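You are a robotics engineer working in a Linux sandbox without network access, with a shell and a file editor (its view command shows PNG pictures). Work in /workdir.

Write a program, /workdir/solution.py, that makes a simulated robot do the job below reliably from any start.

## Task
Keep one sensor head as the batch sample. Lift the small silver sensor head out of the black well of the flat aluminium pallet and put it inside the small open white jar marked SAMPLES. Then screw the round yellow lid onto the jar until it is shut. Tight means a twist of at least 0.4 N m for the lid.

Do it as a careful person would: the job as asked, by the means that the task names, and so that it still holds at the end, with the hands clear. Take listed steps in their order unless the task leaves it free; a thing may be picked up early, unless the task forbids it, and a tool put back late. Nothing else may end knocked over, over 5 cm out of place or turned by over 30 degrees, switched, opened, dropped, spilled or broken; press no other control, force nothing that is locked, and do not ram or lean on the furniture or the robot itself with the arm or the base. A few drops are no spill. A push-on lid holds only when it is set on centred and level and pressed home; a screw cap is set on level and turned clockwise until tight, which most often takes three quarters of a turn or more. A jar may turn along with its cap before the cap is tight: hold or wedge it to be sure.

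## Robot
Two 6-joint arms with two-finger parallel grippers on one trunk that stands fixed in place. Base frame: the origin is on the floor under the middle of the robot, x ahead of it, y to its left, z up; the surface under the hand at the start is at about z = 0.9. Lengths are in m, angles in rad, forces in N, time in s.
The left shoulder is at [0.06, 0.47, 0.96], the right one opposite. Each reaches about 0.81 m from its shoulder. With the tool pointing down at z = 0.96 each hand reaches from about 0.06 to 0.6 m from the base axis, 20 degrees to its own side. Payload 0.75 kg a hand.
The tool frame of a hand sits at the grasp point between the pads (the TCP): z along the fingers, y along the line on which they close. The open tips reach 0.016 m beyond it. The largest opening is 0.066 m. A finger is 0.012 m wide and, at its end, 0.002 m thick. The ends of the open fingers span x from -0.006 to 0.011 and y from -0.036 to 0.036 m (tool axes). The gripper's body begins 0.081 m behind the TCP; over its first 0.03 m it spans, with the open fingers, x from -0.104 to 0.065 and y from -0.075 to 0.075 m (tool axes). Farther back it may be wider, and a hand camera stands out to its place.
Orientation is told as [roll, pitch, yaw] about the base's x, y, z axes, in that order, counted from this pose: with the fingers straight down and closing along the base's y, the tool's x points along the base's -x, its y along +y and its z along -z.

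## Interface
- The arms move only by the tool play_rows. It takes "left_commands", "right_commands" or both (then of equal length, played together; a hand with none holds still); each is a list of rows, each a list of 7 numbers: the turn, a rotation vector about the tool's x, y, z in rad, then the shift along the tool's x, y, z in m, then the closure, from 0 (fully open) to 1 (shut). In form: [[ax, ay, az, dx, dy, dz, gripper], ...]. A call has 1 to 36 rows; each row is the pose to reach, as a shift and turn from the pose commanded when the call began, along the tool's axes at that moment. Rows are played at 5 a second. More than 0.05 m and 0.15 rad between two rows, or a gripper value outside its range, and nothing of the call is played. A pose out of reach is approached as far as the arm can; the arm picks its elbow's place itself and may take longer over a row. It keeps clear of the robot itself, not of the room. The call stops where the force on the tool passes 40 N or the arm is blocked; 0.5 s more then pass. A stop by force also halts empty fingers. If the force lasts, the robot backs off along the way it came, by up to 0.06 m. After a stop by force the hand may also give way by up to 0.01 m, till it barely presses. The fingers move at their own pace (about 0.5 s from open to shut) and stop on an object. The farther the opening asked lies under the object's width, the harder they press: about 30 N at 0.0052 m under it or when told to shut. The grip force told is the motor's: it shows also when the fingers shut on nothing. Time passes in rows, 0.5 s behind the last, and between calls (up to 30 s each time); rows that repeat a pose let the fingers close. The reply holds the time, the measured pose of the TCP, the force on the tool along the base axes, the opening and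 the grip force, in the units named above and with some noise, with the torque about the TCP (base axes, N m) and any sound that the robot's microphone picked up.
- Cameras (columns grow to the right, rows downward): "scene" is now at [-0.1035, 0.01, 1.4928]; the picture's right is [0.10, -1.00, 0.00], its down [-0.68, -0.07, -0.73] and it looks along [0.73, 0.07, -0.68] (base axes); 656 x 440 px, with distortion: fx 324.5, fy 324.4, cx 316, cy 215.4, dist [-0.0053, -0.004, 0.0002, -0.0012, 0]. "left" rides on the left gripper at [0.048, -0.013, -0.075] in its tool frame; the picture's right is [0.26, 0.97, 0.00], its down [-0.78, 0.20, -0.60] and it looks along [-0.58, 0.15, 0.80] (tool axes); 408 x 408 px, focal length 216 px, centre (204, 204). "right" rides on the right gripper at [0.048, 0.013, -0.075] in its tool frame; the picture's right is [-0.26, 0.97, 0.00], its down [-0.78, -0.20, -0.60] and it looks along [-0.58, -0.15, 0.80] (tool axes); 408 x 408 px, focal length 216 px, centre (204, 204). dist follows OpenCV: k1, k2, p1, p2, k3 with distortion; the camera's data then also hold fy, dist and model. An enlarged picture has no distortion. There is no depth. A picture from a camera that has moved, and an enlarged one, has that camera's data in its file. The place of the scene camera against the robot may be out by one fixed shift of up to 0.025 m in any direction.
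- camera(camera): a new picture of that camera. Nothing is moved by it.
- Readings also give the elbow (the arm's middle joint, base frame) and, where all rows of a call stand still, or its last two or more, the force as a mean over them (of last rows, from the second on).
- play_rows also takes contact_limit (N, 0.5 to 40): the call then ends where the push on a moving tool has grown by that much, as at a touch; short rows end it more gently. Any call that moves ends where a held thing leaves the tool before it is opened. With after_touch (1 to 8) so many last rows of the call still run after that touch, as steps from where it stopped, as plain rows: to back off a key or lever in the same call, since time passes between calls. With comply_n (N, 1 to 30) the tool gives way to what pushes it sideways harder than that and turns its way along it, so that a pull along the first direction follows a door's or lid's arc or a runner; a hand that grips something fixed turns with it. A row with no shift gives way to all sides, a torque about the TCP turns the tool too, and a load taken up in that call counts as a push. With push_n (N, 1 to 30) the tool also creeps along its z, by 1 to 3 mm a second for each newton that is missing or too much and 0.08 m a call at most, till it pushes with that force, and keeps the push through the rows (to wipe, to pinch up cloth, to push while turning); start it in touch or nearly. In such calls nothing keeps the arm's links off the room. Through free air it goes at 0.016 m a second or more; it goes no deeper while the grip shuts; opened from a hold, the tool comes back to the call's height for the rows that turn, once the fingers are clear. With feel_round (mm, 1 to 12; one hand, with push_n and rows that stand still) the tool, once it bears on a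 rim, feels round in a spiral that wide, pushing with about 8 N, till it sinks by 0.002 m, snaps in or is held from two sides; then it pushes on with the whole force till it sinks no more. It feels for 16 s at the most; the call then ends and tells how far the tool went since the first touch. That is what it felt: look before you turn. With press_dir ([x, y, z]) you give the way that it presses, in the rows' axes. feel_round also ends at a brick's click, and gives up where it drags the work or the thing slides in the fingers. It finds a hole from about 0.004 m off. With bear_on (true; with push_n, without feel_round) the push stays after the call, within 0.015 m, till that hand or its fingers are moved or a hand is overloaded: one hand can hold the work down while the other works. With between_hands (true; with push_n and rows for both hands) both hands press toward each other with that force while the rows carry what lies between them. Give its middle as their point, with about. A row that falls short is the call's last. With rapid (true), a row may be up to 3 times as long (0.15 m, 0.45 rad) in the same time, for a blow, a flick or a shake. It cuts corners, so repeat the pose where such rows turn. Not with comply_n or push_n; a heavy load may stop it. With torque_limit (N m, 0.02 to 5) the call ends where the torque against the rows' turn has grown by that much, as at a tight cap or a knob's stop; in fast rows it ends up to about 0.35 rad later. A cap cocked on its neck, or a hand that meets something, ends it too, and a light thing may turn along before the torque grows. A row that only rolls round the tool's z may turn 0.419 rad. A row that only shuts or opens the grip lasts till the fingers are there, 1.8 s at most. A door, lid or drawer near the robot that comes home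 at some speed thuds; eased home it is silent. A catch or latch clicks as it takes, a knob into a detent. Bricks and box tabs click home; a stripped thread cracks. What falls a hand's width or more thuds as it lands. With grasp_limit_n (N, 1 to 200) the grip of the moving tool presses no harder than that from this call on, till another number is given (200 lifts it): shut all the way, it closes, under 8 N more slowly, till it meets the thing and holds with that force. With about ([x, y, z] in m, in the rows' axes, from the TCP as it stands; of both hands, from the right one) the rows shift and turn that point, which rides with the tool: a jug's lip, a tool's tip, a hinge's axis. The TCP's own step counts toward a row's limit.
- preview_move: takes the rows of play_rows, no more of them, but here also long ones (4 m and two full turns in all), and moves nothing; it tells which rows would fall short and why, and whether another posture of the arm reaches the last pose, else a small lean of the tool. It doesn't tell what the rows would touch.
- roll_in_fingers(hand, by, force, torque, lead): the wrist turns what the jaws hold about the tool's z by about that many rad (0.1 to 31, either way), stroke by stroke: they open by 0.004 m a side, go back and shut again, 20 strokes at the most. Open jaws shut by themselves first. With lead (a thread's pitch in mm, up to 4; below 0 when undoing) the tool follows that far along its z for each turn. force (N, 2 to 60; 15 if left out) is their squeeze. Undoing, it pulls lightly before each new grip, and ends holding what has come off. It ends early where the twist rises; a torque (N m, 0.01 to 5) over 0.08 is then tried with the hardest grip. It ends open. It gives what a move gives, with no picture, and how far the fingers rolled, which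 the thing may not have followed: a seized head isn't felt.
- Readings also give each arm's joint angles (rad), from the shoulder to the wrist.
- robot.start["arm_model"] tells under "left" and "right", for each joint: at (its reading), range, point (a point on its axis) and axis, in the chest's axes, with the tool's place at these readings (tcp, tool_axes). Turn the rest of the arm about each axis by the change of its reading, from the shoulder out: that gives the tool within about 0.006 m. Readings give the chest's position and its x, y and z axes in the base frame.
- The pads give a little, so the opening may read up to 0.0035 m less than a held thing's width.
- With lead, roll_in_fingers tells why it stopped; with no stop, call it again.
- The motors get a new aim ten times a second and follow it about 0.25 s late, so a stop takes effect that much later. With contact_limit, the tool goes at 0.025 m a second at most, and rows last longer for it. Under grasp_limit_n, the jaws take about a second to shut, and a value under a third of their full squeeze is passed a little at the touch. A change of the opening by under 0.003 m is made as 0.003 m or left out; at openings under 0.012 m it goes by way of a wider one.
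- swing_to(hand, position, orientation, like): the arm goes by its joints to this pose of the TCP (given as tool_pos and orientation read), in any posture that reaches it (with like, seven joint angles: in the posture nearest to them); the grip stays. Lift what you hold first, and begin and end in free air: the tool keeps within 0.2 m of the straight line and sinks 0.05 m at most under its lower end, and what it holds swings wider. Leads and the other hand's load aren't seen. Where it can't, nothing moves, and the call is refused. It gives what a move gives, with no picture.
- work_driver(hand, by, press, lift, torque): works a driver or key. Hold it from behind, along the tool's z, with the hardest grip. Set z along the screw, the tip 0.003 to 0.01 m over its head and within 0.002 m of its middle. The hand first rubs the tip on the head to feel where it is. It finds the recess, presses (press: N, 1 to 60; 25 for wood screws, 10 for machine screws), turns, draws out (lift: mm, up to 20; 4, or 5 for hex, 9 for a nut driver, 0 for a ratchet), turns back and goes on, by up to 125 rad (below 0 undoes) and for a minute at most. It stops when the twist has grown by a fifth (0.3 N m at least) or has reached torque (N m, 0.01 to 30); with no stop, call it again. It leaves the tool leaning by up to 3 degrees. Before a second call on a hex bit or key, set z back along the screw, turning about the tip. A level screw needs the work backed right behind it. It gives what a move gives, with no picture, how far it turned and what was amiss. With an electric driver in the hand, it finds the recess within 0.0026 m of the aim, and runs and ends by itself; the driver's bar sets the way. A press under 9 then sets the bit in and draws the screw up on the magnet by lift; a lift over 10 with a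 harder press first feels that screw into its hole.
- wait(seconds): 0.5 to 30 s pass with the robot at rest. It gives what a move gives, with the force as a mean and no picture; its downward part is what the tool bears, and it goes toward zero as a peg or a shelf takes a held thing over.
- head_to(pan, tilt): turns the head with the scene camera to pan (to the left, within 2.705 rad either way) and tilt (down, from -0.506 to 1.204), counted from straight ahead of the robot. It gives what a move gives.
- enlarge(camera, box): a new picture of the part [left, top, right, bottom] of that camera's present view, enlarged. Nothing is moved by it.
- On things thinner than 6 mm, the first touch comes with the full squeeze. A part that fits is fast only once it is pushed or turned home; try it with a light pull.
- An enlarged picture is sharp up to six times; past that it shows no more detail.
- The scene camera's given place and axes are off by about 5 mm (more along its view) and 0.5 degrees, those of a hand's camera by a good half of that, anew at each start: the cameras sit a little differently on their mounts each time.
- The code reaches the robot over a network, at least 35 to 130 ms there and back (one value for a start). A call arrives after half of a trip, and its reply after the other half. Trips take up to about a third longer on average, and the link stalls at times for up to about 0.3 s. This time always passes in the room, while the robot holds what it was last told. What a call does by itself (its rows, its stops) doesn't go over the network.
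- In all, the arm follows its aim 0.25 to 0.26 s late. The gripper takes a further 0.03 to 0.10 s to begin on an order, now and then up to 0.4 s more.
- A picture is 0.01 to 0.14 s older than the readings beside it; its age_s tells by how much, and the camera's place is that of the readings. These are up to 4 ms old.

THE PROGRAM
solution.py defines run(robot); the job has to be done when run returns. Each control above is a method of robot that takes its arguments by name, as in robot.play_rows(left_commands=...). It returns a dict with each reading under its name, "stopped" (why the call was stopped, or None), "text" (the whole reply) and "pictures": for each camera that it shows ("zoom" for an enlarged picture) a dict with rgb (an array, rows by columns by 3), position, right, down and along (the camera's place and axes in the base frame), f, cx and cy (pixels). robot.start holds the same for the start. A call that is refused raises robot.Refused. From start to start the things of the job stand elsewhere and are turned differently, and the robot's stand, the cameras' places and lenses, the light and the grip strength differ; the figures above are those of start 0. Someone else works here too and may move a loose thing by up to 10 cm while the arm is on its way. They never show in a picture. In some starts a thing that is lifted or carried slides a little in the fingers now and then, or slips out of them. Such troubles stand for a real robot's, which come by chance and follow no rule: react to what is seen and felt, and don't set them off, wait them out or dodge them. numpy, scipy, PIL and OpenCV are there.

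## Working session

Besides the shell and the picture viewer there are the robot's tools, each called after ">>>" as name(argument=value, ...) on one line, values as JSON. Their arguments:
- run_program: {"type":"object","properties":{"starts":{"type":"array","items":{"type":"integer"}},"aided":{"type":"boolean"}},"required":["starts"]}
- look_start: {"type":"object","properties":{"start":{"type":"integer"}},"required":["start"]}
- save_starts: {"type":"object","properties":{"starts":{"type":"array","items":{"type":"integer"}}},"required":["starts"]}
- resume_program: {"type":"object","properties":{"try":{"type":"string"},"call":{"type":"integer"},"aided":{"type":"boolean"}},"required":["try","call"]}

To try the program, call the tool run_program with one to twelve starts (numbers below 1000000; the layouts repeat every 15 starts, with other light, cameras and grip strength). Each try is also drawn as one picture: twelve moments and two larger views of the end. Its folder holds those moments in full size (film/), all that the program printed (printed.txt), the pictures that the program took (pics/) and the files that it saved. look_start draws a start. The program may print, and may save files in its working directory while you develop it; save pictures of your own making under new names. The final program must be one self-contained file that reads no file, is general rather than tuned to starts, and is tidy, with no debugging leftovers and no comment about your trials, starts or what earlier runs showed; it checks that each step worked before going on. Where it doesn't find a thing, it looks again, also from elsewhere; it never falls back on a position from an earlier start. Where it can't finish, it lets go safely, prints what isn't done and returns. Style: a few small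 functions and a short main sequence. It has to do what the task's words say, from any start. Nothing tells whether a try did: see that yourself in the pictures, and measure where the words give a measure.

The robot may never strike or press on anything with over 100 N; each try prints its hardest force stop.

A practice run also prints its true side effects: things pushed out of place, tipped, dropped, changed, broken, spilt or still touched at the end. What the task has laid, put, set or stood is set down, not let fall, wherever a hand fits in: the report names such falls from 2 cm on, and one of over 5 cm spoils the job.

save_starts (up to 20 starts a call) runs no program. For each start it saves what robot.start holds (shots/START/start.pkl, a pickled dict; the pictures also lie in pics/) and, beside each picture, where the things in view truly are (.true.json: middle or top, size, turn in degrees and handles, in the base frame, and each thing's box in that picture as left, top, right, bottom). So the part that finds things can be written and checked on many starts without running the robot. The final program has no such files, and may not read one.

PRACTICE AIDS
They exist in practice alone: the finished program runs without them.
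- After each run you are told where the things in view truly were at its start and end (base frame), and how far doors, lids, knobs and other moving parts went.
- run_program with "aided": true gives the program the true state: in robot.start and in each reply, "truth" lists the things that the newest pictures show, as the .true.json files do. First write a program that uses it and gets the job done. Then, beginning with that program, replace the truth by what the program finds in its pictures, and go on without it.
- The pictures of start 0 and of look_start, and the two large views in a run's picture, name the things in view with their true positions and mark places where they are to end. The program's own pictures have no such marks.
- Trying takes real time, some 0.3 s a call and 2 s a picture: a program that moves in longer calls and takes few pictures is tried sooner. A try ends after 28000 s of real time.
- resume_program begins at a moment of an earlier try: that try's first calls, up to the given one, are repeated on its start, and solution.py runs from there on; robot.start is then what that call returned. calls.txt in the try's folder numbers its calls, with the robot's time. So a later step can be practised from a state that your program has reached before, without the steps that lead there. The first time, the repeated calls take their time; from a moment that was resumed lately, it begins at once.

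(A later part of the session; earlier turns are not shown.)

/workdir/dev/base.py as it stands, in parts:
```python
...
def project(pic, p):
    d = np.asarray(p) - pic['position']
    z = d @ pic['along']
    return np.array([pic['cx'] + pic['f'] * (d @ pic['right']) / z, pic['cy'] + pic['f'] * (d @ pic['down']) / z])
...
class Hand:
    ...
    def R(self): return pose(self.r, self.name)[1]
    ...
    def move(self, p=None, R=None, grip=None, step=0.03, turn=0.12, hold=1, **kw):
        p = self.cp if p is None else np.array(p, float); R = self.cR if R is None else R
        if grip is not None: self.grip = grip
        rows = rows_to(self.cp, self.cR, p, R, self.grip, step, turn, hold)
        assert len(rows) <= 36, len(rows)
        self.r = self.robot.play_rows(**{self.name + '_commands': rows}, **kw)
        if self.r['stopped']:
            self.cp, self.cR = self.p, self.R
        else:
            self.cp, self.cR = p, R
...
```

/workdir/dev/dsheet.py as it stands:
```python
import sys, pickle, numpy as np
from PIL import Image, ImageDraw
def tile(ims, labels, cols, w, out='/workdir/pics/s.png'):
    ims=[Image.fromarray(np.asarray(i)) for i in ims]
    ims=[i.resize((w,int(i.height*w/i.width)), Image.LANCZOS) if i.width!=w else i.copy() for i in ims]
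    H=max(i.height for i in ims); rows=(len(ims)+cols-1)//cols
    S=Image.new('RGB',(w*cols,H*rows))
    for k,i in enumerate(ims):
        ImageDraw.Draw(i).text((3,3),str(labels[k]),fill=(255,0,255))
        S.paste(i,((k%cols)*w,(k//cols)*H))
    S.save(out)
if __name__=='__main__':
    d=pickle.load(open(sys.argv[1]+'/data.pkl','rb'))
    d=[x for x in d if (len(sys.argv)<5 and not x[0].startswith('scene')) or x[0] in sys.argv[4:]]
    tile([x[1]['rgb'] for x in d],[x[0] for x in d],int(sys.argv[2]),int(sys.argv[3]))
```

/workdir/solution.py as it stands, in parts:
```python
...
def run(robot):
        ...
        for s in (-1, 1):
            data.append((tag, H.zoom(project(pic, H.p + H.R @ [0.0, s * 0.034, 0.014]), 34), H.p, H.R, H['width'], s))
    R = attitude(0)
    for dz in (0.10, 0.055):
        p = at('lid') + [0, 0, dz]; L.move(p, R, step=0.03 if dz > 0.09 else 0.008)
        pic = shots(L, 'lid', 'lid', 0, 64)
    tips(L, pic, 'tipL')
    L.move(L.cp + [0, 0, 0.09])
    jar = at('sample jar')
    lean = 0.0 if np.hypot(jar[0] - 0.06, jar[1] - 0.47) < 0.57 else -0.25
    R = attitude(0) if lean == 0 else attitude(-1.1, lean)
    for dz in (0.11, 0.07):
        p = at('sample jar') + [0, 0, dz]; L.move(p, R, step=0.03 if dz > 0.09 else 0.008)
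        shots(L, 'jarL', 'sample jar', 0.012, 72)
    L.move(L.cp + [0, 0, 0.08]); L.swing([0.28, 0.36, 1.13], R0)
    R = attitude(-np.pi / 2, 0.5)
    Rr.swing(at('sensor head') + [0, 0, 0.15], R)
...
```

```bash
cd /workdir; cat > dev/an2.py <<'EOF'
import sys, glob; sys.path.insert(0,'dev')
from base import *
from dsheet import tile
import cv2
def intool(pic,p,R):
    q=dict(pic); q['position']=R.T@(pic['position']-p)
    for k in ('right','down','along'): q[k]=R.T@pic[k]
    return q
def ray(pic,uv):
    uv=np.asarray(uv,float)
    return pic['along']+(uv[...,:1]-pic['cx'])/pic['f']*pic['right']+(uv[...,1:]-pic['cy'])/pic['f']*pic['down']
if __name__=='__main__':
  ims=[];lab=[]; res={}
  for run in sorted(glob.glob('runs/006_*')):
    d=pickle.load(open(run+'/data.pkl','rb'))
    for x in d:
        if x[0] in('tipL','tipR'):
            pic=intool(x[1],x[2],x[3]); s=x[5]
            g=cv2.GaussianBlur(pic['rgb'].max(2),(0,0),1.0)
            if s==-1: print(run,x[0],pic['position']*1000,pic['along'],x[4], pic['f'])
            seed=project(pic,[0.0,s*0.034,0.005]).astype(int)
            t=np.median(g[seed[1]-5:seed[1]+5,seed[0]-5:seed[0]+5])
            m=(g<t+22).astype(np.uint8)
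            c=max(cv2.findContours(m,cv2.RETR_EXTERNAL,cv2.CHAIN_APPROX_NONE)[0],key=cv2.contourArea)
            ap=cv2.approxPolyDP(c,3,True)[:,0]
            im=pic['rgb'].copy()
            ap=ap[(ap.min(1)>3)&(ap.max(1)<404)]
            for a in ap: cv2.circle(im,tuple(int(v) for v in a),4,(255,0,0),1)
            r=ray(pic,ap+0.5); P=pic['position']+r*((0.016-pic['position'][2])/r[:,2:])
            print('   ',s,np.round(P[:,:2]*1000,1).tolist())
            ims.append(im);lab.append(run[-7:]+x[0])
  tile(ims,lab,8,180)
EOF
python3 dev/an2.py
```

```text
runs/006_start1 tipL [ 48.1785 -13.2229 -75.2915] [-0.5765  0.1513  0.8029] 0.066 1296.5
    -1 [[8.8, -28.7], [8.6, -30.9], [-1.2, -28.6]]
    1 [[9.0, 39.5], [8.8, 38.1], [-1.2, 38.0], [-2.2, 38.5], [-1.4, 37.8], [-1.9, 37.9], [-2.4, 35.5], [-2.9, 35.6], [-2.5, 34.8], [-3.3, 35.1], [-2.8, 34.8], [-3.1, 34.1], [-2.8, 33.7], [-4.0, 33.0], [-3.5, 32.5], [-3.9, 29.6], [-4.4, 29.5], [-4.1, 28.1], [-4.9, 27.3], [-4.4, 27.0], [-4.9, 25.9], [-4.5, 24.4], [-4.2, 24.2], [-4.9, 22.5], [-4.5, 22.5], [-4.3, 20.3], [-3.8, 19.9], [-3.9, 19.2], [-3.0, 17.8], [-3.5, 17.9]]
runs/006_start1 tipR [ 50.13    13.2193 -73.8052] [-0.5769 -0.154   0.8022] 0.066 1296.5
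    -1 [[13.6, -27.6], [4.1, -27.6]]
    1 [[13.6, 38.2], [13.6, 36.9], [3.8, 36.7], [-0.8, 38.5], [-0.7, 37.7], [-1.0, 37.6], [-0.6, 37.4], [-0.9, 37.1], [-0.6, 36.4], [-0.8, 35.4], [-0.5, 35.3], [-0.5, 35.8], [-0.2, 33.5], [0.7, 32.0], [0.4, 31.6], [0.9, 30.3], [0.6, 30.0], [1.1, 30.0], [0.7, 29.7], [1.0, 29.2], [0.9, 28.2], [1.5, 26.9], [1.1, 26.2], [1.7, 25.3], [2.1, 23.8], [1.9, 23.5], [2.4, 22.8], [1.1, 22.8], [0.7, 22.5], [-2.2, 22.1], [-2.1, 21.6], [0.7, 21.8], [0.3, 21.3], [-1.1, 21.1], [-3.0, 21.3], [-3.6, 22.0], [-3.0, 22.5], [-0.6, 22.9], [-4.7, 22.5], [-4.8, 21.9], [-7.3, 21.2], [-7.3, 20.7], [-4.3, 21.3], [-4.2, 20.9], [-7.8, 19.7], [-2.2, 21.0], [1.4, 20.9], [-1.3, 19.5], [-4.7, 18.9], [-13.3, 18.2], [-13.3, 17.4]]
runs/006_start11 tipL [ 48.2256 -12.4705 -75.0497] [-0.5769  0.1548  0.802 ] 0.0661 1296.5
    -1 [[7.1, -34.3], [7.0, -35.9], [-2.4, -34.2]]
    1 [[7.3, 29.1], [-2.0, 29.1], [7.2, 30.7]]
runs/006_start11 tipR [ 47.8462  12.79   -74.9143] [-0.5751 -0.1532  0.8036] 0.0661 1296.5
    -1 [[4.6, -48.9], [-17.4, -42.1], [-0.7, -31.3], [8.1, -31.3], [8.4, -32.4], [7.5, -36.3], [7.7, -36.5]]
    1 [[8.3, 31.0], [-0.8, 30.7], [8.2, 32.5]]
runs/006_start13 tipL [ 48.0801 -12.9545 -75.1563] [-0.5769  0.1532  0.8023] 0.0659 1296.5
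    -1 [[12.6, -32.3], [12.7, -33.7], [2.8, -32.2]]
    1 [[12.7, 35.7], [12.6, 34.0], [2.7, 33.9], [-3.2, 37.7], [-2.7, 37.0], [-3.7, 35.9], [-3.9, 33.8], [-5.9, 31.4], [-6.2, 30.2], [-5.9, 27.6], [-6.6, 26.0], [-6.0, 23.8], [-6.5, 21.8]]
runs/006_start13 tipR [ 48.1838  12.0594 -74.9187] [-0.5783 -0.1518  0.8016] 0.0659 1296.5
    -1 [[7.4, -45.3], [-2.3, -32.5], [-1.4, -35.1], [-0.5, -34.5], [4.6, -34.5]]
    1 [[9.2, 31.5], [-0.7, 31.3], [9.1, 33.2]]
runs/006_start14 tipL [ 48.1257 -13.524  -75.2245] [-0.5766  0.1518  0.8027] 0.0659 1296.5
    -1 [[10.6, -33.8], [10.4, -35.8], [0.7, -33.7]]
    1 [[10.1, 32.0], [0.3, 31.9], [10.1, 33.3]]
runs/006_start14 tipR [ 47.625   12.5137 -72.7239] [-0.5789 -0.1547  0.8006] 0.0659 1296.5
    -1 [[7.3, -43.8], [-10.5, -37.8], [-9.7, -38.2], [-3.6, -36.2], [-1.0, -34.6], [1.6, -34.5]]
    1 [[8.5, 33.5], [-1.5, 33.3], [8.5, 35.0]]
runs/006_start2 tipL [ 48.1535 -12.2688 -75.5973] [-0.5767  0.1528  0.8026] 0.066 1296.5
    -1 [[6.7, -29.9], [6.6, -31.6], [-2.7, -29.7]]
    1 [[6.6, 33.5], [-2.6, 33.5], [6.5, 35.5]]
runs/006_start2 tipR [ 48.7935  13.3041 -74.6658] [-0.5708 -0.1477  0.8076] 0.066 1296.5
    -1 [[-1.1, -32.1], [8.6, -32.1], [8.4, -34.0], [5.2, -47.2]]
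    1 [[8.8, 32.3], [-0.7, 32.2], [8.7, 33.9]]
runs/006_start4 tipL [ 48.6151 -12.1745 -75.1682] [-0.5773  0.1518  0.8024] 0.0661 1296.5
    -1 [[9.1, -31.6], [9.0, -33.5], [-1.0, -31.5]]
    1 [[8.8, 35.8], [-1.0, 35.8], [8.7, 37.9]]
runs/006_start4 tipR [ 48.0974  13.2479 -74.4096] [-0.5765 -0.1523  0.8028] 0.0661 1296.5
    -1 [[6.4, -29.8], [6.4, -31.0], [5.2, -35.9], [6.2, -35.9], [5.4, -36.4], [4.7, -38.0], [-19.4, -40.4], [-2.6, -29.8]]
    1 [[6.6, 31.8], [-2.8, 31.7], [6.4, 33.6]]
runs/006_start6 tipL [ 48.2859 -13.1803 -75.1835] [-0.5773  0.1512  0.8024] 0.066 1296.5
    -1 [[9.7, -30.1], [9.6, -31.9], [0.1, -30.0]]
    1 [[9.8, 33.0], [0.4, 33.0], [9.8, 34.3]]
runs/006_start6 tipR [ 48.6654  13.4313 -74.2507] [-0.5777 -0.1512  0.8022] 0.066 1296.5
    -1 [[4.8, -39.1], [-20.4, -42.1], [-12.3, -29.1], [-11.3, -25.0], [14.7, -23.8]]
    1 [[6.1, 34.9], [-3.8, 34.6], [6.0, 36.6]]
runs/006_start9 tipL [ 48.1271 -12.3437 -75.1356] [-0.5782  0.1524  0.8015] 0.0659 1296.5
    -1 [[9.4, -30.4], [9.4, -31.8], [-0.4, -30.2]]
    1 [[8.8, 34.9], [-0.6, 34.9], [8.9, 36.1]]
runs/006_start9 tipR [ 48.1144  12.3954 -74.8081] [-0.5773 -0.152   0.8022] 0.0659 1296.5
    -1 [[7.4, -44.2], [-18.5, -39.8], [-16.2, -30.7], [-13.8, -29.7], [7.7, -25.7], [7.4, -26.0], [8.6, -29.7], [9.3, -30.0], [9.0, -30.9], [9.9, -33.5]]
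    1 [[9.6, 32.0], [-0.3, 31.9], [9.5, 33.9]]
```

View /workdir/pics/s.png

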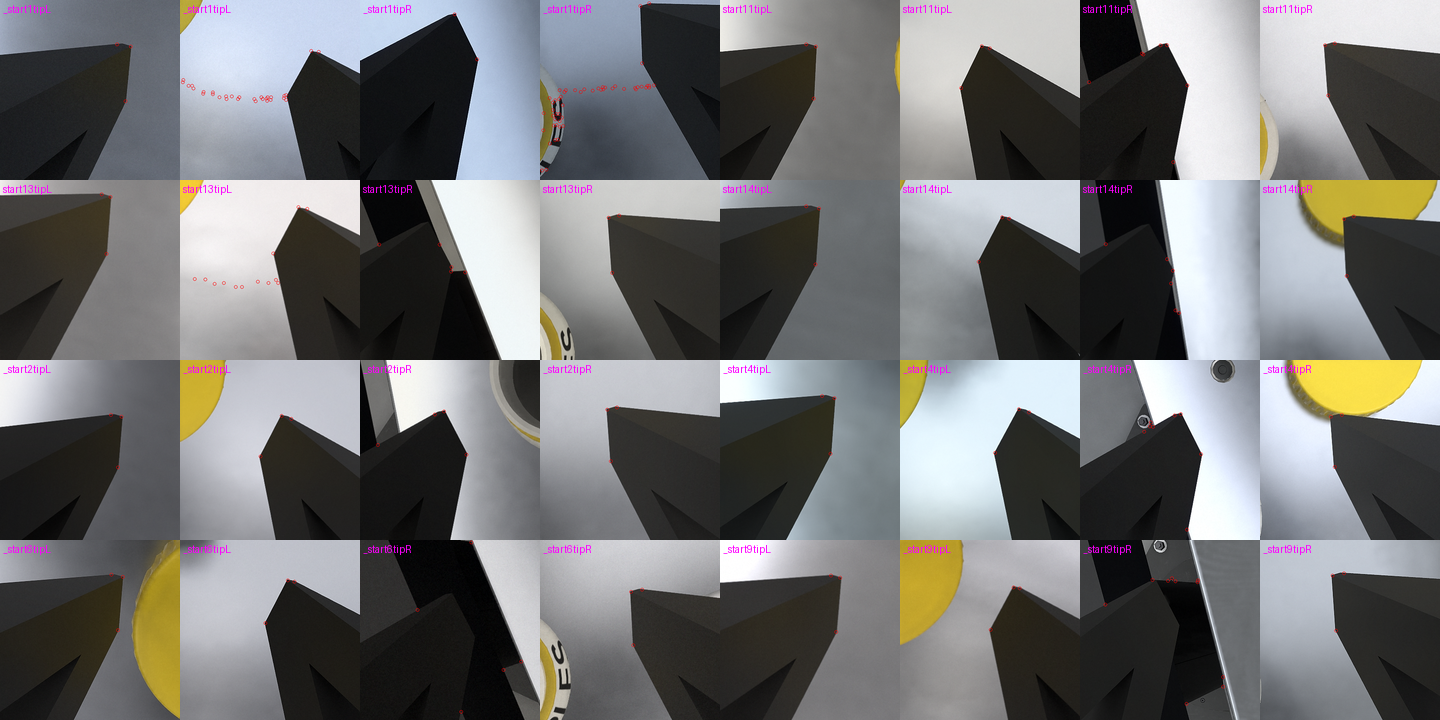

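```bash
cd /workdir; cat > dev/an3.py <<'EOF'
import sys, glob; sys.path.insert(0,'dev')
from base import *
from dsheet import tile
ims=[];lab=[]
D={run:pickle.load(open(run+'/data.pkl','rb')) for run in sorted(glob.glob('runs/006_*'))}
for tag,k in (('jarL',1),('jarR',0),('jarR',1),('lid',1),('head',1)):
  for run,d in D.items():
    x=[x for x in d if x[0]==tag][k]
    ims.append(x[1]['rgb']);lab.append(run[-7:]+tag)
tile(ims,lab,8,190)
EOF
python3 dev/an3.py
```

```text
(no output)
```

View /workdir/pics/s.png

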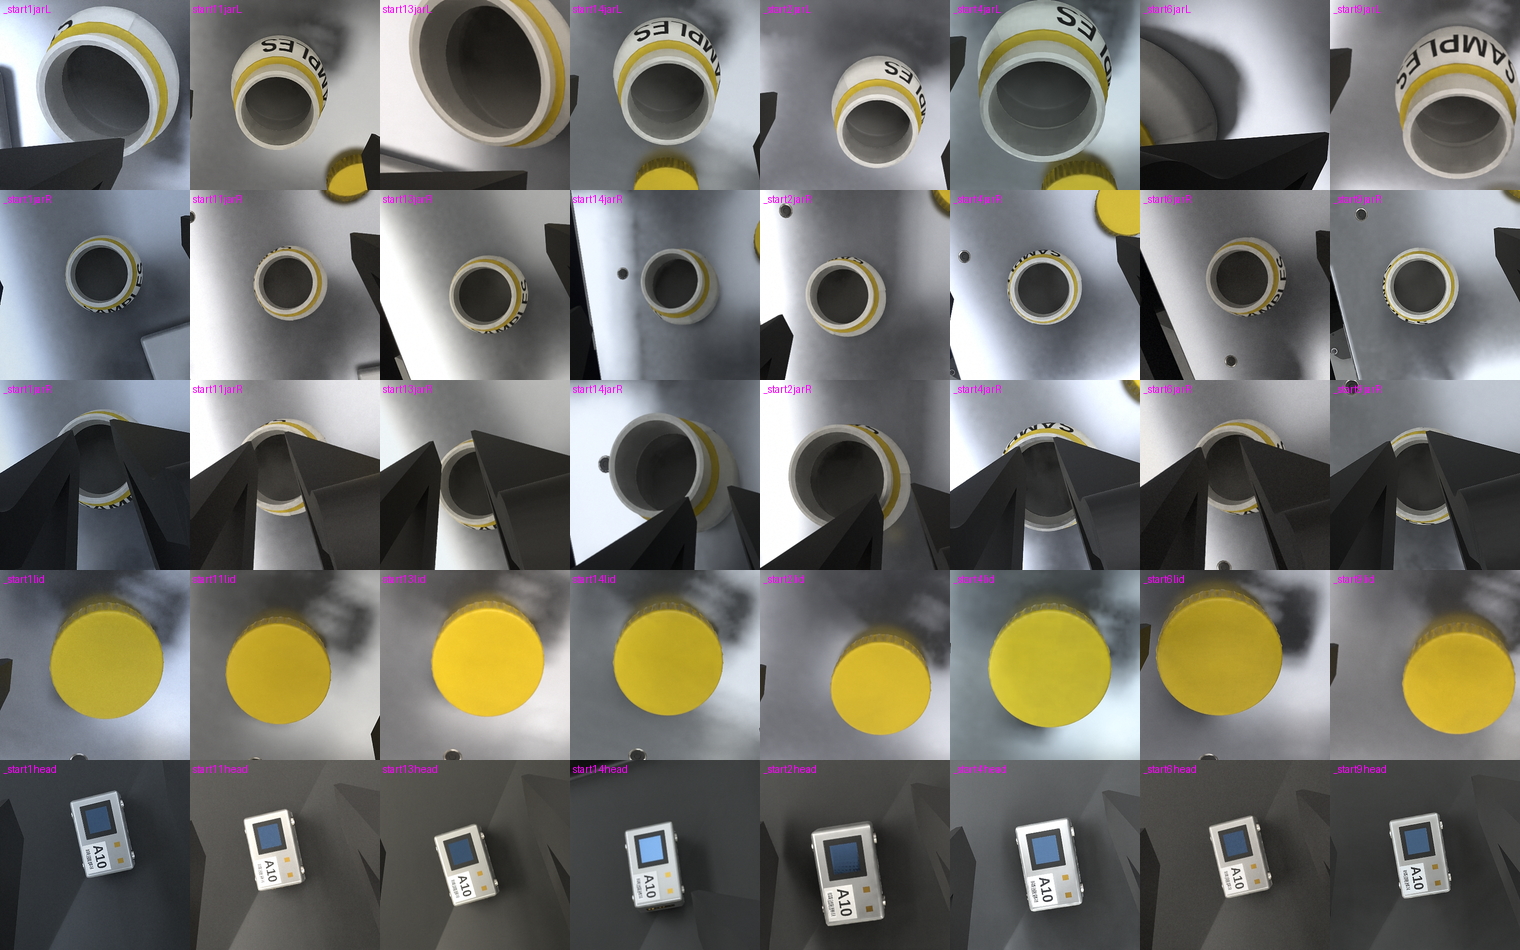

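```bash
cd /workdir; cat > dev/an4.py <<'EOF'
import sys, glob; sys.path.insert(0,'dev')
from base import *
for run in sorted(glob.glob('runs/006_*')):
    d=pickle.load(open(run+'/data.pkl','rb'))
    s=run[-7:]
    for x in d:
        if x[0] in ('lid','jarL','head','jarR'):
            n={'lid':'lid','jarL':'sample jar','jarR':'sample jar','head':'sensor head'}[x[0]]
            s+=f" {x[0]} {np.round((x[2]-x[5][n]['centre'])*1000).astype(int).tolist()}"
    print(s.replace(', ',','))
log=pickle.load(open('runs/006_start6/log.pkl','rb'))
for n,kw,r in log:
    if n=='play_rows' and 'left_commands' in kw: print(np.round(kw['left_commands'][-1],3),len(kw['left_commands']),r['t'],r['left_tool_pos'],r['left_orientation'],r['left_joint angles'],r['left_force'],r['stopped'],r['text'].split('\n')[-1])
EOF
python3 dev/an4.py
```

```text
_start1 lid [1,1,93] lid [1,2,50] jarL [15,42,110] jarL [15,43,50] head [0,-2,74] head [-1,-2,37] jarR [1,-3,100] jarR [1,-2,56]
start11 lid [-2,4,94] lid [0,1,53] jarL [-2,3,103] jarL [-1,1,66] head [1,-2,60] head [0,-2,32] jarR [-1,-3,99] jarR [0,-1,51]
start13 lid [0,1,93] lid [0,1,50] jarL [30,55,109] jarL [31,53,48] head [1,-1,78] head [1,-1,38] jarR [1,1,87] jarR [0,-1,56]
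start14 lid [-2,2,92] lid [0,0,53] jarL [4,0,93] jarL [0,1,57] head [0,-3,61] head [-14,-28,35] jarR [17,-24,99] jarR [17,-26,30]
_start2 lid [-2,3,94] lid [0,1,53] jarL [2,0,93] jarL [1,1,60] head [2,-1,51] head [0,-1,18] jarR [19,-25,92] jarR [20,-24,44]
_start4 lid [0,2,92] lid [2,0,37] jarL [2,1,61] jarL [-2,2,21] head [1,-1,53] head [0,-2,22] jarR [1,-2,99] jarR [1,-1,39]
_start6 lid [-2,0,92] lid [-2,1,28] jarL [51,90,83] jarL [45,91,24] head [0,-2,79] head [1,-1,39] jarR [3,0,95] jarR [0,0,61]
_start9 lid [0,1,98] lid [0,1,42] jarL [0,4,75] jarL [0,3,25] head [0,-1,79] head [0,-1,38] jarR [-1,-3,101] jarR [1,-2,57]
[ 0.     0.     0.    -0.13  -0.31   0.124  0.   ] 13 8.0 [0.4082, 0.05, 0.9978] [0.014, 0.01, 0.0] [0.878, 0.808, 0.0, 0.517, -0.002, 1.836, 0.878] [-16.9, 22.0, -7.2] None head pan, tilt: [-0.002, 0.852]
[0.    0.    0.    0.    0.    0.045 0.   ] 7 10.0 [0.4083, 0.0506, 0.9342] [0.043, 0.033, 0.0] [0.878, 0.798, 0.0, 0.75, 0.0, 1.648, 0.876] [21.9, -25.2, 3.4] None head pan, tilt: [-0.002, 0.852]
[ 0.    0.    0.    0.    0.   -0.09  0.  ] 5 11.3 [0.4087, 0.05, 1.0194] [0.005, 0.002, -0.002] [0.878, 0.887, 0.0, 0.288, -0.002, 1.972, 0.876] [-8.8, 10.7, -2.4] None head pan, tilt: [-0.002, 0.852]
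[ 0.137 -0.224  1.094  0.088 -0.145  0.017  0.   ] 11 12.9 [0.3734, -0.0053, 1.0069] [-0.023, -0.08, -0.431] [0.997, 0.92, 0.0, 0.269, -0.026, 1.873, 0.555] [-5.9, 8.8, -1.3] None head pan, tilt: [-0.002, 0.852]
[0.    0.    0.    0.01  0.    0.039 0.   ] 7 14.9 [0.3672, -0.004, 0.9485] [-0.004, -0.056, -0.436] [1.005, 0.796, 0.0, 0.705, -0.026, 1.593, 0.565] [18.4, -28.6, 3.9] None head pan, tilt: [-0.002, 0.852]
[ 0.     0.     0.    -0.02   0.    -0.078  0.   ] 4 16.1 [0.3701, -0.0076, 1.0097] [-0.026, -0.089, -0.436] [1.004, 0.906, 0.0, 0.29, -0.026, 1.859, 0.557] [-7.7, 11.8, -4.2] None head pan, tilt: [-0.002, 0.852]
```

```bash
cd /workdir; cat > dev/an5.py <<'EOF'
import sys, glob; sys.path.insert(0,'dev')
from base import *
from dsheet import tile
import cv2
from scipy.ndimage import map_coordinates
from scipy.optimize import least_squares
def project(pic, p):
    d = np.asarray(p) - pic['position']; z = d @ pic['along']
    return np.stack([pic['cx'] + pic['f'] * (d @ pic['right']) / z, pic['cy'] + pic['f'] * (d @ pic['down']) / z], -1)
def sample(im, uv): return map_coordinates(im, [uv[...,1]-0.5, uv[...,0]-0.5], order=1, mode='nearest')
# joint fit of the finger edge model over all good tip pictures
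items=[]
for run in sorted(glob.glob('runs/006_*')):
    d=pickle.load(open(run+'/data.pkl','rb')); st=pickle.load(open(run+'/log.pkl','rb'))[0][2]
    for tag,sg in (('tipL',-1),('tipR',1)):
        if tag=='tipR' and run[-2:] not in ('t1','t2'): continue
        pair=[]
        for x in d:
            if x[0]==tag:
                pic=dict(x[1]); pic['position']=np.array([0.0481,sg*0.0129,-0.0751])
                pic['along']=np.array([-0.577,-sg*0.1525,0.8024]); pic['right']=np.array([-sg*0.2555,0.9668,0]); pic['down']=np.cross(pic['along'],pic['right'])
                pair.append((pic,x[5],cv2.GaussianBlur(np.log(pic['rgb'].astype(np.float32).sum(2)+30),(0,0),1.0)))
        items.append(pair)
def outline(s,g):
    xa,xb,th,a,b,c=g
    pts=np.array([[xb-a*.012,.033,.004],[xb,.033,.016],[xa,.033,.016],[xa,.033+th,.016],[xa+b*.012,.033+th+c*.012,.004]])*[1,s,1]
    t=np.linspace(.15,.85,12)[:,None]
    P=np.vstack([p+t*(q-p) for p,q in zip(pts[:-1],pts[1:])]); T=np.repeat(np.diff(pts,axis=0),12,0)
    return P,T/np.linalg.norm(T,axis=1)[:,None]*s
def normals(pic,P,T):
    uv=project(pic,P); t=project(pic,P+1e-4*T)-uv; t/=np.linalg.norm(t,axis=-1,keepdims=True)
    return uv,np.stack([t[...,1],-t[...,0]],-1)
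g=np.array([.009,-.0008,.0018,.25,.3,.4]); dl=np.zeros((len(items),3))
for i,pair in enumerate(items):
    sh=[]
    for pic,s,im in pair:
        P,T=outline(s,g); G=np.mgrid[-8:8:.4,-8:8:.4,0:1].reshape(3,-1).T*1e-3
        uv,n=normals(pic,P+G[:,None],T)
        sc=np.clip(sample(im,uv+8*n)-sample(im,uv-8*n),-.3,.3)*(-1)
        k=np.abs(sc.mean(1)).argmax(); sh.append(G[k]); 
        if i==0: print(s,sc[k].mean())
    dl[i]=np.mean(sh,0); dl[i,2]=-(sh[1][1]-sh[0][1])/0.066*0.091
    k=dl[i,2]/0.091; dl[i,0]+=k*-0.044; dl[i,1]+=k*-pair[0][0]['position'][1]
for reach in (25,10,5,4):
    obs=[]
    for i,pair in enumerate(items):
        for pic,s,im in pair:
            P,T=outline(s,g); uv,n=normals(pic,P+dl[i],T); st=np.arange(-reach,reach+.1,.5)
            pr=np.abs(np.diff(sample(im,uv[:,None]+st[None,:,None]*n[:,None]),axis=1)); k=pr.argmax(1)
            obs.append((i,pic,s,uv+(st[k]+.25)[:,None]*n,n))
    def res(x):
        D=x[6:].reshape(-1,3)
        return np.concatenate([((project(pic,outline(s,x[:6])[0]+D[i])-q)*n).sum(1) for i,pic,s,q,n in obs]+[[D[:,0].mean()*1e5]])
    o=least_squares(res,np.r_[g,dl.ravel()],loss='soft_l1',x_scale=np.r_[[1e-3]*3,[.1]*3,[1e-3]*dl.size]); g=o.x[:6]; dl=o.x[6:].reshape(-1,3)
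    print(reach,g,np.median(np.abs(o.fun)),np.percentile(np.abs(o.fun),90))
print(dl*1000, dl.mean(0)*1000)
EOF
python3 dev/an5.py
```

```text
-1 -0.292412
1 -0.29999998
25 [ 0.0085 -0.0015  0.0013  0.1866  0.1715  0.6159] 1.097738772518307 2.925704169879511
10 [ 0.0085 -0.0016  0.0016  0.1866  0.1686  0.5397] 1.1191741712919006 2.759715355634449
5 [ 0.0085 -0.0016  0.0016  0.189   0.1593  0.577 ] 1.1694136120586403 2.80604381085712
4 [ 0.0085 -0.0016  0.0016  0.1892  0.1667  0.5474] 1.1870857507348982 2.7561028771531006
[[ 0.7607  4.9603 -1.0174]
 [ 2.1007  4.2497  1.2117]
 [-3.1105 -2.8165  3.9844]
 [ 4.3237  0.7967 -0.3494]
 [ 1.6576 -0.2407  0.8888]
 [-3.7498  1.7883  4.7634]
 [-2.3623 -1.2492  1.8574]
 [ 0.793   1.1483 -1.4678]
 [-0.7119  2.6085  4.6037]
 [ 0.2987  1.7945  1.41  ]] [0.     1.304  1.5885]
```

```bash
cd /workdir; cat > dev/p0_head.py <<'EOF'
import cv2
import numpy as np
from scipy.ndimage import map_coordinates
from scipy.optimize import least_squares
from scipy.spatial.transform import Rotation

# Sizes of the parts (m).
LID_R, LID_H = 0.0214, 0.012
MOUTH_R, NECK_R, RING_R, JAR_R, JAR_H, RING_DROP = 0.0165, 0.0193, 0.0210, 0.026, 0.048, 0.011
HEAD_SIZE = np.array([0.021, 0.013, 0.010])
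WELL_H = 0.016
TABLE = 0.9
UP = np.array([0.0, 0.0, 1.0])
DOWN_POSE = np.diag([-1.0, 1.0, -1.0])


def unit(v):
    return v / np.linalg.norm(v, axis=-1, keepdims=True)


def rot(vector):
    return Rotation.from_rotvec(vector).as_matrix()


def rotvec(matrix):
    return Rotation.from_matrix(matrix).as_rotvec()


EOF
cat > dev/p1_vision.py <<'EOF'
def project(pic, points):
    d = np.asarray(points) - pic["position"]
    depth = np.maximum(d @ pic["along"], 1e-3)
    return np.stack([pic["cx"] + pic["f"] * (d @ pic["right"]) / depth,
                     pic["cy"] + pic["f"] * (d @ pic["down"]) / depth], -1)


def sample(image, uv):
    return map_coordinates(image, [uv[..., 1] - 0.5, uv[..., 0] - 0.5], order=1, mode="nearest")


def in_view(pic, uv, margin=2):
    return ((uv > margin) & (uv < np.array(pic["rgb"].shape[1::-1]) - margin)).all(-1)


def brightness(pic, blur=1.0):
    """Log brightness, so that contrasts don't depend on the light."""
    return cv2.GaussianBlur(np.log(pic["rgb"].astype(np.float32).mean(2) + 10), (0, 0), blur)


def yellowness(pic, blur=1.0, relative=True):
    rgb = cv2.GaussianBlur(pic["rgb"].astype(np.float32), (0, 0), blur)
    level = np.minimum(rgb[..., 0], rgb[..., 1])
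    return (level - rgb[..., 2]) / (rgb[..., 0] + 25 if relative else 150)


def edge_normals(pic, points, tangents):
    uv = project(pic, points)
    t = unit(project(pic, points + 1e-4 * tangents) - uv)
    return uv, np.stack([t[..., 1], -t[..., 0]], -1)


def find_edges(pic, image, points, tangents, reach, least):
    """For each model point, the steepest rise of the image across the model's edge."""
    uv, normal = edge_normals(pic, points, tangents)
    span = max(2.0, reach * pic["f"] / np.mean((points - pic["position"]) @ pic["along"]))
    steps = np.arange(-span - 1.5, span + 1.5, 0.25)
    profile = sample(image, uv[:, None] + steps[:, None] * normal[:, None])
    rise = profile[:, 12:] - profile[:, :-12]
    best = rise.argmax(1)
    found = uv + steps[best + 6, None] * normal
    good = (rise.max(1) > least) & (best > 0) & (best < rise.shape[1] - 1) & in_view(pic, found)
    return found, normal, good


def fit_edges(edges, x, spread, reaches):
    """Fit the parameters x so that the model's edges lie on those of the pictures.

    edges: (picture, image, least rise, model), where model(x) gives points, tangents and which are visible.
    Returns x and, for each edge, the share of its points that lie on an edge of the picture."""
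    prior = x = np.array(x, float)
    for reach in reaches:
        seen = []
        for pic, image, least, model in edges:
            points, tangents, visible = model(x)
            found, normal, good = find_edges(pic, image, points, tangents, reach, least)
            scale = np.mean((points - pic["position"]) @ pic["along"]) / pic["f"]
            seen.append((pic, model, found, normal * scale, good & visible))

        def misses(x):
            return [((project(pic, model(x)[0]) - found) * normal).sum(1)[good] for pic, model, found, normal, good in seen]

        x = least_squares(lambda x: np.concatenate([m / (0.2 * reach) for m in misses(x)] + [0.3 * (x - prior) / spread]),
                          x, loss="cauchy", x_scale=spread, max_nfev=25).x
    return x, [np.sum(np.abs(m) < 0.5 * reaches[-1]) / len(s[4]) for m, s in zip(misses(x), seen)]


def axis_of(x):
    return unit(np.array([x[3], x[4], 1.0]))


def circle(centre, axis, radius, n=90):
    """Points and tangents of a circle; seen from above, its edge normals point inward."""
    u = unit(np.cross([0, 1, 0], axis))
    angle = np.linspace(0, 2 * np.pi, n, endpoint=False)[:, None]
    out = np.cos(angle) * u + np.sin(angle) * np.cross(axis, u)
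    return centre + radius * out, np.cross(axis, out)


def hidden_by(eye, points, centre, axis, radius):
    """Which points lie behind this disc?"""
    rays = points - eye
    cut = eye + rays * (((centre - eye) @ axis) / (rays @ axis))[:, None]
    return np.linalg.norm(cut - centre, axis=1) < radius


def fit_lid(pic, top, tilt=0.1):
    """Centre of the lid's top and its axis, or None."""
    def rim(x):
        return *circle(x[:3], axis_of(x), LID_R), True

    edges = [(pic, yellowness(pic, relative=False), 0.05, rim)]
    x, (share,) = fit_edges(edges, [*top, 0, 0], [0.02, 0.02, 0.02, tilt, tilt], (0.004, 0.002, 0.001, 0.0005))
    return (x[:3], axis_of(x)) if share > 0.6 else None


def fit_jar(pic, mouth, lid=None, tilt=0.1, shift=0.02, reaches=(0.0025, 0.0015, 0.0008, 0.0005), need=0.6):
    """Centre of the jar's mouth and its axis, or None. lid: top and axis of a lid held in front of it."""
    eye = pic["position"]

    def edge(radius, drop, sign):
        def model(x):
            points, tangents = circle(x[:3] - drop * axis_of(x), axis_of(x), radius)
            visible = ~hidden_by(eye, points, x[:3], axis_of(x), NECK_R + 0.0005) if drop else np.ones(len(points), bool)
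            for depth in (0, LID_H) if lid else ():
                visible &= ~hidden_by(eye, points, lid[0] - depth * lid[1], lid[1], LID_R + 0.0015)
            return points, sign * tangents, visible
        return model

    yellow = yellowness(pic)
    edges = [(pic, brightness(pic), 0.06, edge(MOUTH_R, 0, -1)),
             (pic, yellow, 0.08, edge(NECK_R, RING_DROP, -1))]
    x, shares = fit_edges(edges, [*mouth, 0, 0], [shift, shift, shift, tilt, tilt], reaches)
    return (x[:3], axis_of(x)) if shares[0] > need else None


def finger_outline(side, width):
    """The outline of a fingertip in the tool's frame, as the hand camera sees it."""
    corners = np.array([[-0.0039, 0, 0.004], [-0.0016, 0, 0.016], [0.0085, 0, 0.016],
                        [0.0085, 0.0016, 0.016], [0.0105, 0.0083, 0.004]])
    corners = (corners + [0, width / 2, 0]) * [1, side, 1]
    steps = np.diff(corners, axis=0)
    points = corners[:-1, None] + np.linspace(0.15, 0.85, 12)[:, None] * steps[:, None]
    return points.reshape(-1, 3), side * np.repeat(unit(steps), 12, 0)


def fit_camera_shift(pics, width):
    """How far the hand camera sits from its stated place, from a picture of each fingertip (tool frame)."""
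    grid = np.mgrid[-0.009:0.009:0.0004, -0.009:0.009:0.0004, 0:1].reshape(3, -1).T
    edges, shifts = [], []
    for side, pic in zip((-1, 1), pics):
        image, (points, tangents) = brightness(pic), finger_outline(side, width)
        uv, normal = edge_normals(pic, points + grid[:, None], tangents)
        score = np.clip(sample(image, uv + 5 * normal) - sample(image, uv - 5 * normal), -0.25, 0.25).mean(1)
        shifts.append(grid[score.argmax()])
        edges.append((pic, image, 0.06, lambda x, p=points, t=tangents: (p + x, t, True)))
    sight = np.array([0.0035, 0, 0.016]) - pics[0]["position"]
    x, shares = fit_edges(edges, np.mean(shifts, 0) - sight * (shifts[1][1] - shifts[0][1]) / width, [0.01] * 3, (0.0012, 0.0006))
    return -x if min(shares) > 0.7 and np.linalg.norm(x) < 0.014 else None


def top_view(pic, image, centre, half, step):
    """The image laid out on the level plane through centre, with the grid of places that it covers."""
    ticks = np.arange(-half, half, step)
    grid = centre + np.stack(np.broadcast_arrays(ticks[:, None], ticks[None], 0.0), -1)
    uv = project(pic, grid)
    view = sample(image, uv)
    view[~in_view(pic, uv, 0)] = np.median(view)
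    return view, grid


def ring_mean(view, inner, outer, step, part=None):
    """Mean of the view over a ring round each place; part: over that sixth of the ring alone."""
    n = int(outer / step) + 1
    i, j = np.mgrid[-n:n + 1, -n:n + 1] * step
    kernel = np.clip((np.hypot(i, j) - inner) / step + 0.5, 0, 1) * np.clip((outer - np.hypot(i, j)) / step + 0.5, 0, 1)
    if part is not None:
        kernel *= np.cos(np.arctan2(j, i) - part * np.pi / 3) > 0.86
    return cv2.filter2D(view, -1, (kernel / kernel.sum()).astype(np.float32))


def best_place(pic, near, half, scorer, heights):
    """The best-scoring place round near, tried at several heights. Returns the score and the place."""
    found = []
    for height in heights:
        score, grid = scorer(near + height * UP, half)
        i = np.unravel_index(score.argmax(), score.shape)
        found.append((score[i], grid[i]))
    return max(found, key=lambda f: f[0])


def spot_lid(pic, near, half, heights=(0,), step=0.001):
    """Top of the lid: a yellow disc with no yellow round it."""
    yellow = np.clip(yellowness(pic) / 0.5, 0, 1) * np.clip(yellowness(pic, relative=False) / 0.5, 0, 1)

    def scorer(centre, half):
        view, grid = top_view(pic, yellow, centre, half + 0.03, step)
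        inside = np.min([ring_mean(view, 0, 0.020, step, k) for k in range(6)], 0)
        return inside - 0.5 * ring_mean(view, 0.0225, 0.027, step) - ring_mean(view, 0.034, 0.04, step), grid

    score, place = best_place(pic, near, half, scorer, heights)
    return place if score > 0.55 else None


def spot_jar(pic, near, half, heights=(0,), step=0.001):
    """Mouth of the jar: a bright rim round a darker hole, with a yellow ring below it."""
    bright, yellow = brightness(pic, 0.5), np.clip(yellowness(pic, 0.5) / 0.4, 0, 1)

    def scorer(centre, half):
        view, grid = top_view(pic, bright, centre, half + 0.03, step)
        rim = [ring_mean(view, 0.017, 0.019, step, k) - ring_mean(view, 0.011, 0.015, step, k) for k in range(6)]
        below = top_view(pic, yellow, centre - RING_DROP * UP, half + 0.03, step)[0]
        ring = ring_mean(below, 0.019, 0.022, step) - ring_mean(below, 0.025, 0.03, step) - ring_mean(below, 0, 0.015, step)
        return np.clip(np.clip(rim, -0.4, 0.4).mean(0), 0, None) / 0.4 * np.clip(ring / 0.3, 0, 1), grid

    score, place = best_place(pic, near, half, scorer, heights)
    print('jar score',score) if DEBUG else 0
    return place if score > 0.3 else None


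EOF
cat > dev/an6.py <<'EOF'
import sys, glob, pickle, time; sys.path.insert(0,'dev')
DEBUG=False
exec(open('dev/p0_head.py').read()+open('dev/p1_vision.py').read())
from dsheet import tile
np.set_printoptions(precision=1, suppress=True, linewidth=200)
def intool(pic,p,R):
    q=dict(pic); q['position']=R.T@(pic['position']-p)
    for k in ('right','down','along'): q[k]=R.T@pic[k]
    return q
def draw(im,pic,P,col=(255,0,0)):
    for u in project(pic,P): cv2.circle(im,(int(u[0]),int(u[1])),1,col,-1)
ims=[];lab=[]
for run in sorted(glob.glob('runs/006_*')):
    d=pickle.load(open(run+'/data.pkl','rb')); print(run)
    for tag in('tipL','tipR'):
        t=[x for x in d if x[0]==tag]; s=fit_camera_shift([intool(x[1],x[2],x[3]) for x in t],t[0][4]); print(' ',tag,None if s is None else s*1000,end='')
    print()
    for full,x in zip(d,d[1:]):
        if x[0] in('lid','jarL','jarR'):
            t0=time.time()
            T=x[5]; true=np.array(T['lid' if x[0]=='lid' else 'sample jar']['centre'])+[0,0,0.006 if x[0]=='lid' else 0.024]
            near=true+[0.02,-0.03,0]
            c=(spot_lid if x[0]=='lid' else spot_jar)(full[1],near,0.1,(-0.012,-0.006,0,0.006,0.012))
            f=None if c is None else (fit_lid if x[0]=='lid' else fit_jar)(x[1],c)
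            print('   ',x[0],None if c is None else (c-true)*1000, None if f is None else ((f[0]-true)*1000, np.degrees(f[1][:2])), round(time.time()-t0,1))
            im=x[1]['rgb'].copy()
            if f is not None:
                draw(im,x[1],circle(f[0],f[1],LID_R if x[0]=='lid' else MOUTH_R)[0])
                if x[0]!='lid': draw(im,x[1],circle(f[0]-RING_DROP*f[1],f[1],NECK_R)[0],(0,0,255))
                if x[0]=='jarL' and len(ims)<6: ims.append(im);lab.append(run[-7:])
tile(ims,lab,3,408)
EOF
python3 dev/an6.py
```

```text
runs/006_start1
  tipL [-0.9 -4.5  1.1]  tipR [-4.2 -4.4 -2.5]
    lid [-4.  3.  6.] (array([-3.1,  3.7,  4.4]), array([0.2, 0.8])) 0.3
    lid [-5.  3.  6.] (array([-2.8,  3.9,  3.3]), array([0.2, 0.7])) 0.3
    jarL [ -2.   2. -12.] None 0.7
    jarL [ -2.   3. -12.] None 0.8
    jarR [ 6.  5. -6.] (array([  5.4,   5.5, -15.3]), array([-3. ,  0.3])) 0.6
    jarR None None 0.9
runs/006_start11
  tipL [ 3.   2.1 -4.2]  tipR [ 2.6  1.1 -6. ]
    lid [ 5. -1.  0.] (array([ 6. , -0.8, -1.4]), array([-1.7, -1.1])) 0.3
    lid [ 3. -2.  0.] (array([ 4.6, -1.9, -2.3]), array([-1.7, -1.1])) 0.3
    jarL [ 8. -2. -6.] (array([ 7.6, -1.9, -3.8]), array([-2.3, -1.1])) 0.6
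    jarL [ 7. -2. -6.] (array([ 6.3, -2.2, -3.8]), array([-2.2, -1.1])) 0.6
    jarR [  1.   1. -12.] (array([  0.7,   1.4, -25.5]), array([-6.5,  3.9])) 0.8
    jarR None None 0.6
runs/006_start13
  tipL [-4.4 -0.8  0.5]  tipR None
    lid [-5.  4.  6.] (array([-3.5,  4.7,  2.8]), array([ 0.2, -0.6])) 0.3
    lid [-6.  3.  6.] (array([-3.4,  4.1,  1.8]), array([ 0.2, -0.6])) 0.3
    jarL [-5.  8. -6.] (array([-5. ,  7.7, -1.7]), array([ 0.3, -1.3])) 0.8
    jarL [-4.  6. -6.] (array([-4.3,  5.7, -0.5]), array([ 0.2, -0.8])) 1.2
    jarR [  3.  -8. -12.] (array([  2.3,  -7.9, -25.2]), array([-5.5,  5.3])) 1.4
    jarR None None 1.0
runs/006_start14
  tipL [-1.7  1.  -0.5]  tipR None
    lid [-2.  1.  0.] (array([-1.9,  1. ,  1.7]), array([-0.4, -0.2])) 0.6
    lid [-2.  0.  0.] (array([-2. ,  0.5,  0.8]), array([-0.8, -0.4])) 0.6
    jarL [-1.  1. -6.] (array([-0.6,  1.4, -1.2]), array([-0.6, -0.6])) 1.2
    jarL [ 1.  1. -6.] (array([-0.8,  0.7, -1.2]), array([-0.6, -0.5])) 1.0
    jarR [  4.   0. -12.] (array([  3.4,   1.6, -11.4]), array([-4.5,  4.8])) 0.8
    jarR [ -3.   4. -12.] (array([ -3.4,   4.2, -11.7]), array([-4.2,  4.5])) 0.8
runs/006_start2
  tipL [ 3.7 -2.5 -4.3]  tipR [ 0.9  0.2 -2.7]
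    lid [ 6. 16.  0.] (array([ 8.3, 16.8, -3.5]), array([ 0.1, -5.1])) 0.5
    lid [ 5. 12.  0.] (array([ 8.3, 13.2, -4.3]), array([-0.3, -5.1])) 0.5
    jarL [ 16.  18. -12.] (array([14.8, 17. , -6.6]), array([-1. , -5.3])) 1.1
    jarL [13. 14. -6.] (array([14. , 14. , -6.6]), array([-1.1, -5.3])) 1.1
    jarR [-9. -3. -6.] (array([-7.6, -2.8, -2.6]), array([ 5.6, -0.5])) 0.7
    jarR [-3. -1.  0.] (array([-1.6, -2.6,  5.1]), array([ 5.7, -1.8])) 1.0
runs/006_start4
  tipL [-1.2 -1.8  1.4]  tipR [ 5.1 -0.  -7. ]
    lid [0. 3. 6.] (array([1.5, 3.4, 3.4]), array([-2.7, -2.9])) 0.5
    lid [-3.  0.  6.] (array([-0.7,  0.9,  2.1]), array([-2.9, -2.7])) 0.5
    jarL [ 4.  1. -6.] (array([1.4, 0.9, 0.6]), array([-3.6, -2.8])) 1.0
    jarL [ 0. -2.  0.] (array([-0.7, -1.1,  0.8]), array([-3.7, -2.8])) 0.7
    jarR [ -3.  -1. -12.] (array([ -3. ,  -1.3, -21.1]), array([6.1, 4.5])) 1.1
    jarR [-1. -2. -6.] None 0.9
runs/006_start6
  tipL [ 0.5 -2.2 -4.6]  tipR None
    lid [ 2. -9.  0.] (array([ 1.8, -8.9,  0.4]), array([-2.3,  2.2])) 0.3
    lid [-3. -6.  0.] (array([-1.2, -5.7, -3.2]), array([-2.8,  2. ])) 0.3
    jarL [ 16. -15.   6.] (array([ 15.1, -18.4,   3. ]), array([-1.8,  2.9])) 0.8
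    jarL None None 0.6
    jarR [ 5.  2. -6.] (array([  4.3,   2.4, -13.3]), array([-15.4,   5.6])) 0.7
    jarR None None 0.8
runs/006_start9
  tipL None  tipR None
    lid [-2. 20.  0.] (array([ 0.3, 20.6, -4.4]), array([ 1.5, -4.8])) 0.3
    lid [ 3. 14.  0.] (array([ 3.7, 13.8, -0.4]), array([ 0.8, -3.9])) 0.4
    jarL [ 7. 16.  0.] (array([ 7.8, 16.2, -1.6]), array([ 1.3, -4.1])) 0.6
    jarL [ 7. 14.  0.] (array([ 8.1, 13.6, -1.6]), array([ 0.9, -4.3])) 0.6
    jarR [-4.  0. -6.] (array([ -4. ,   0.6, -15.4]), array([6. , 5.9])) 0.7
    jarR None None 1.1
```

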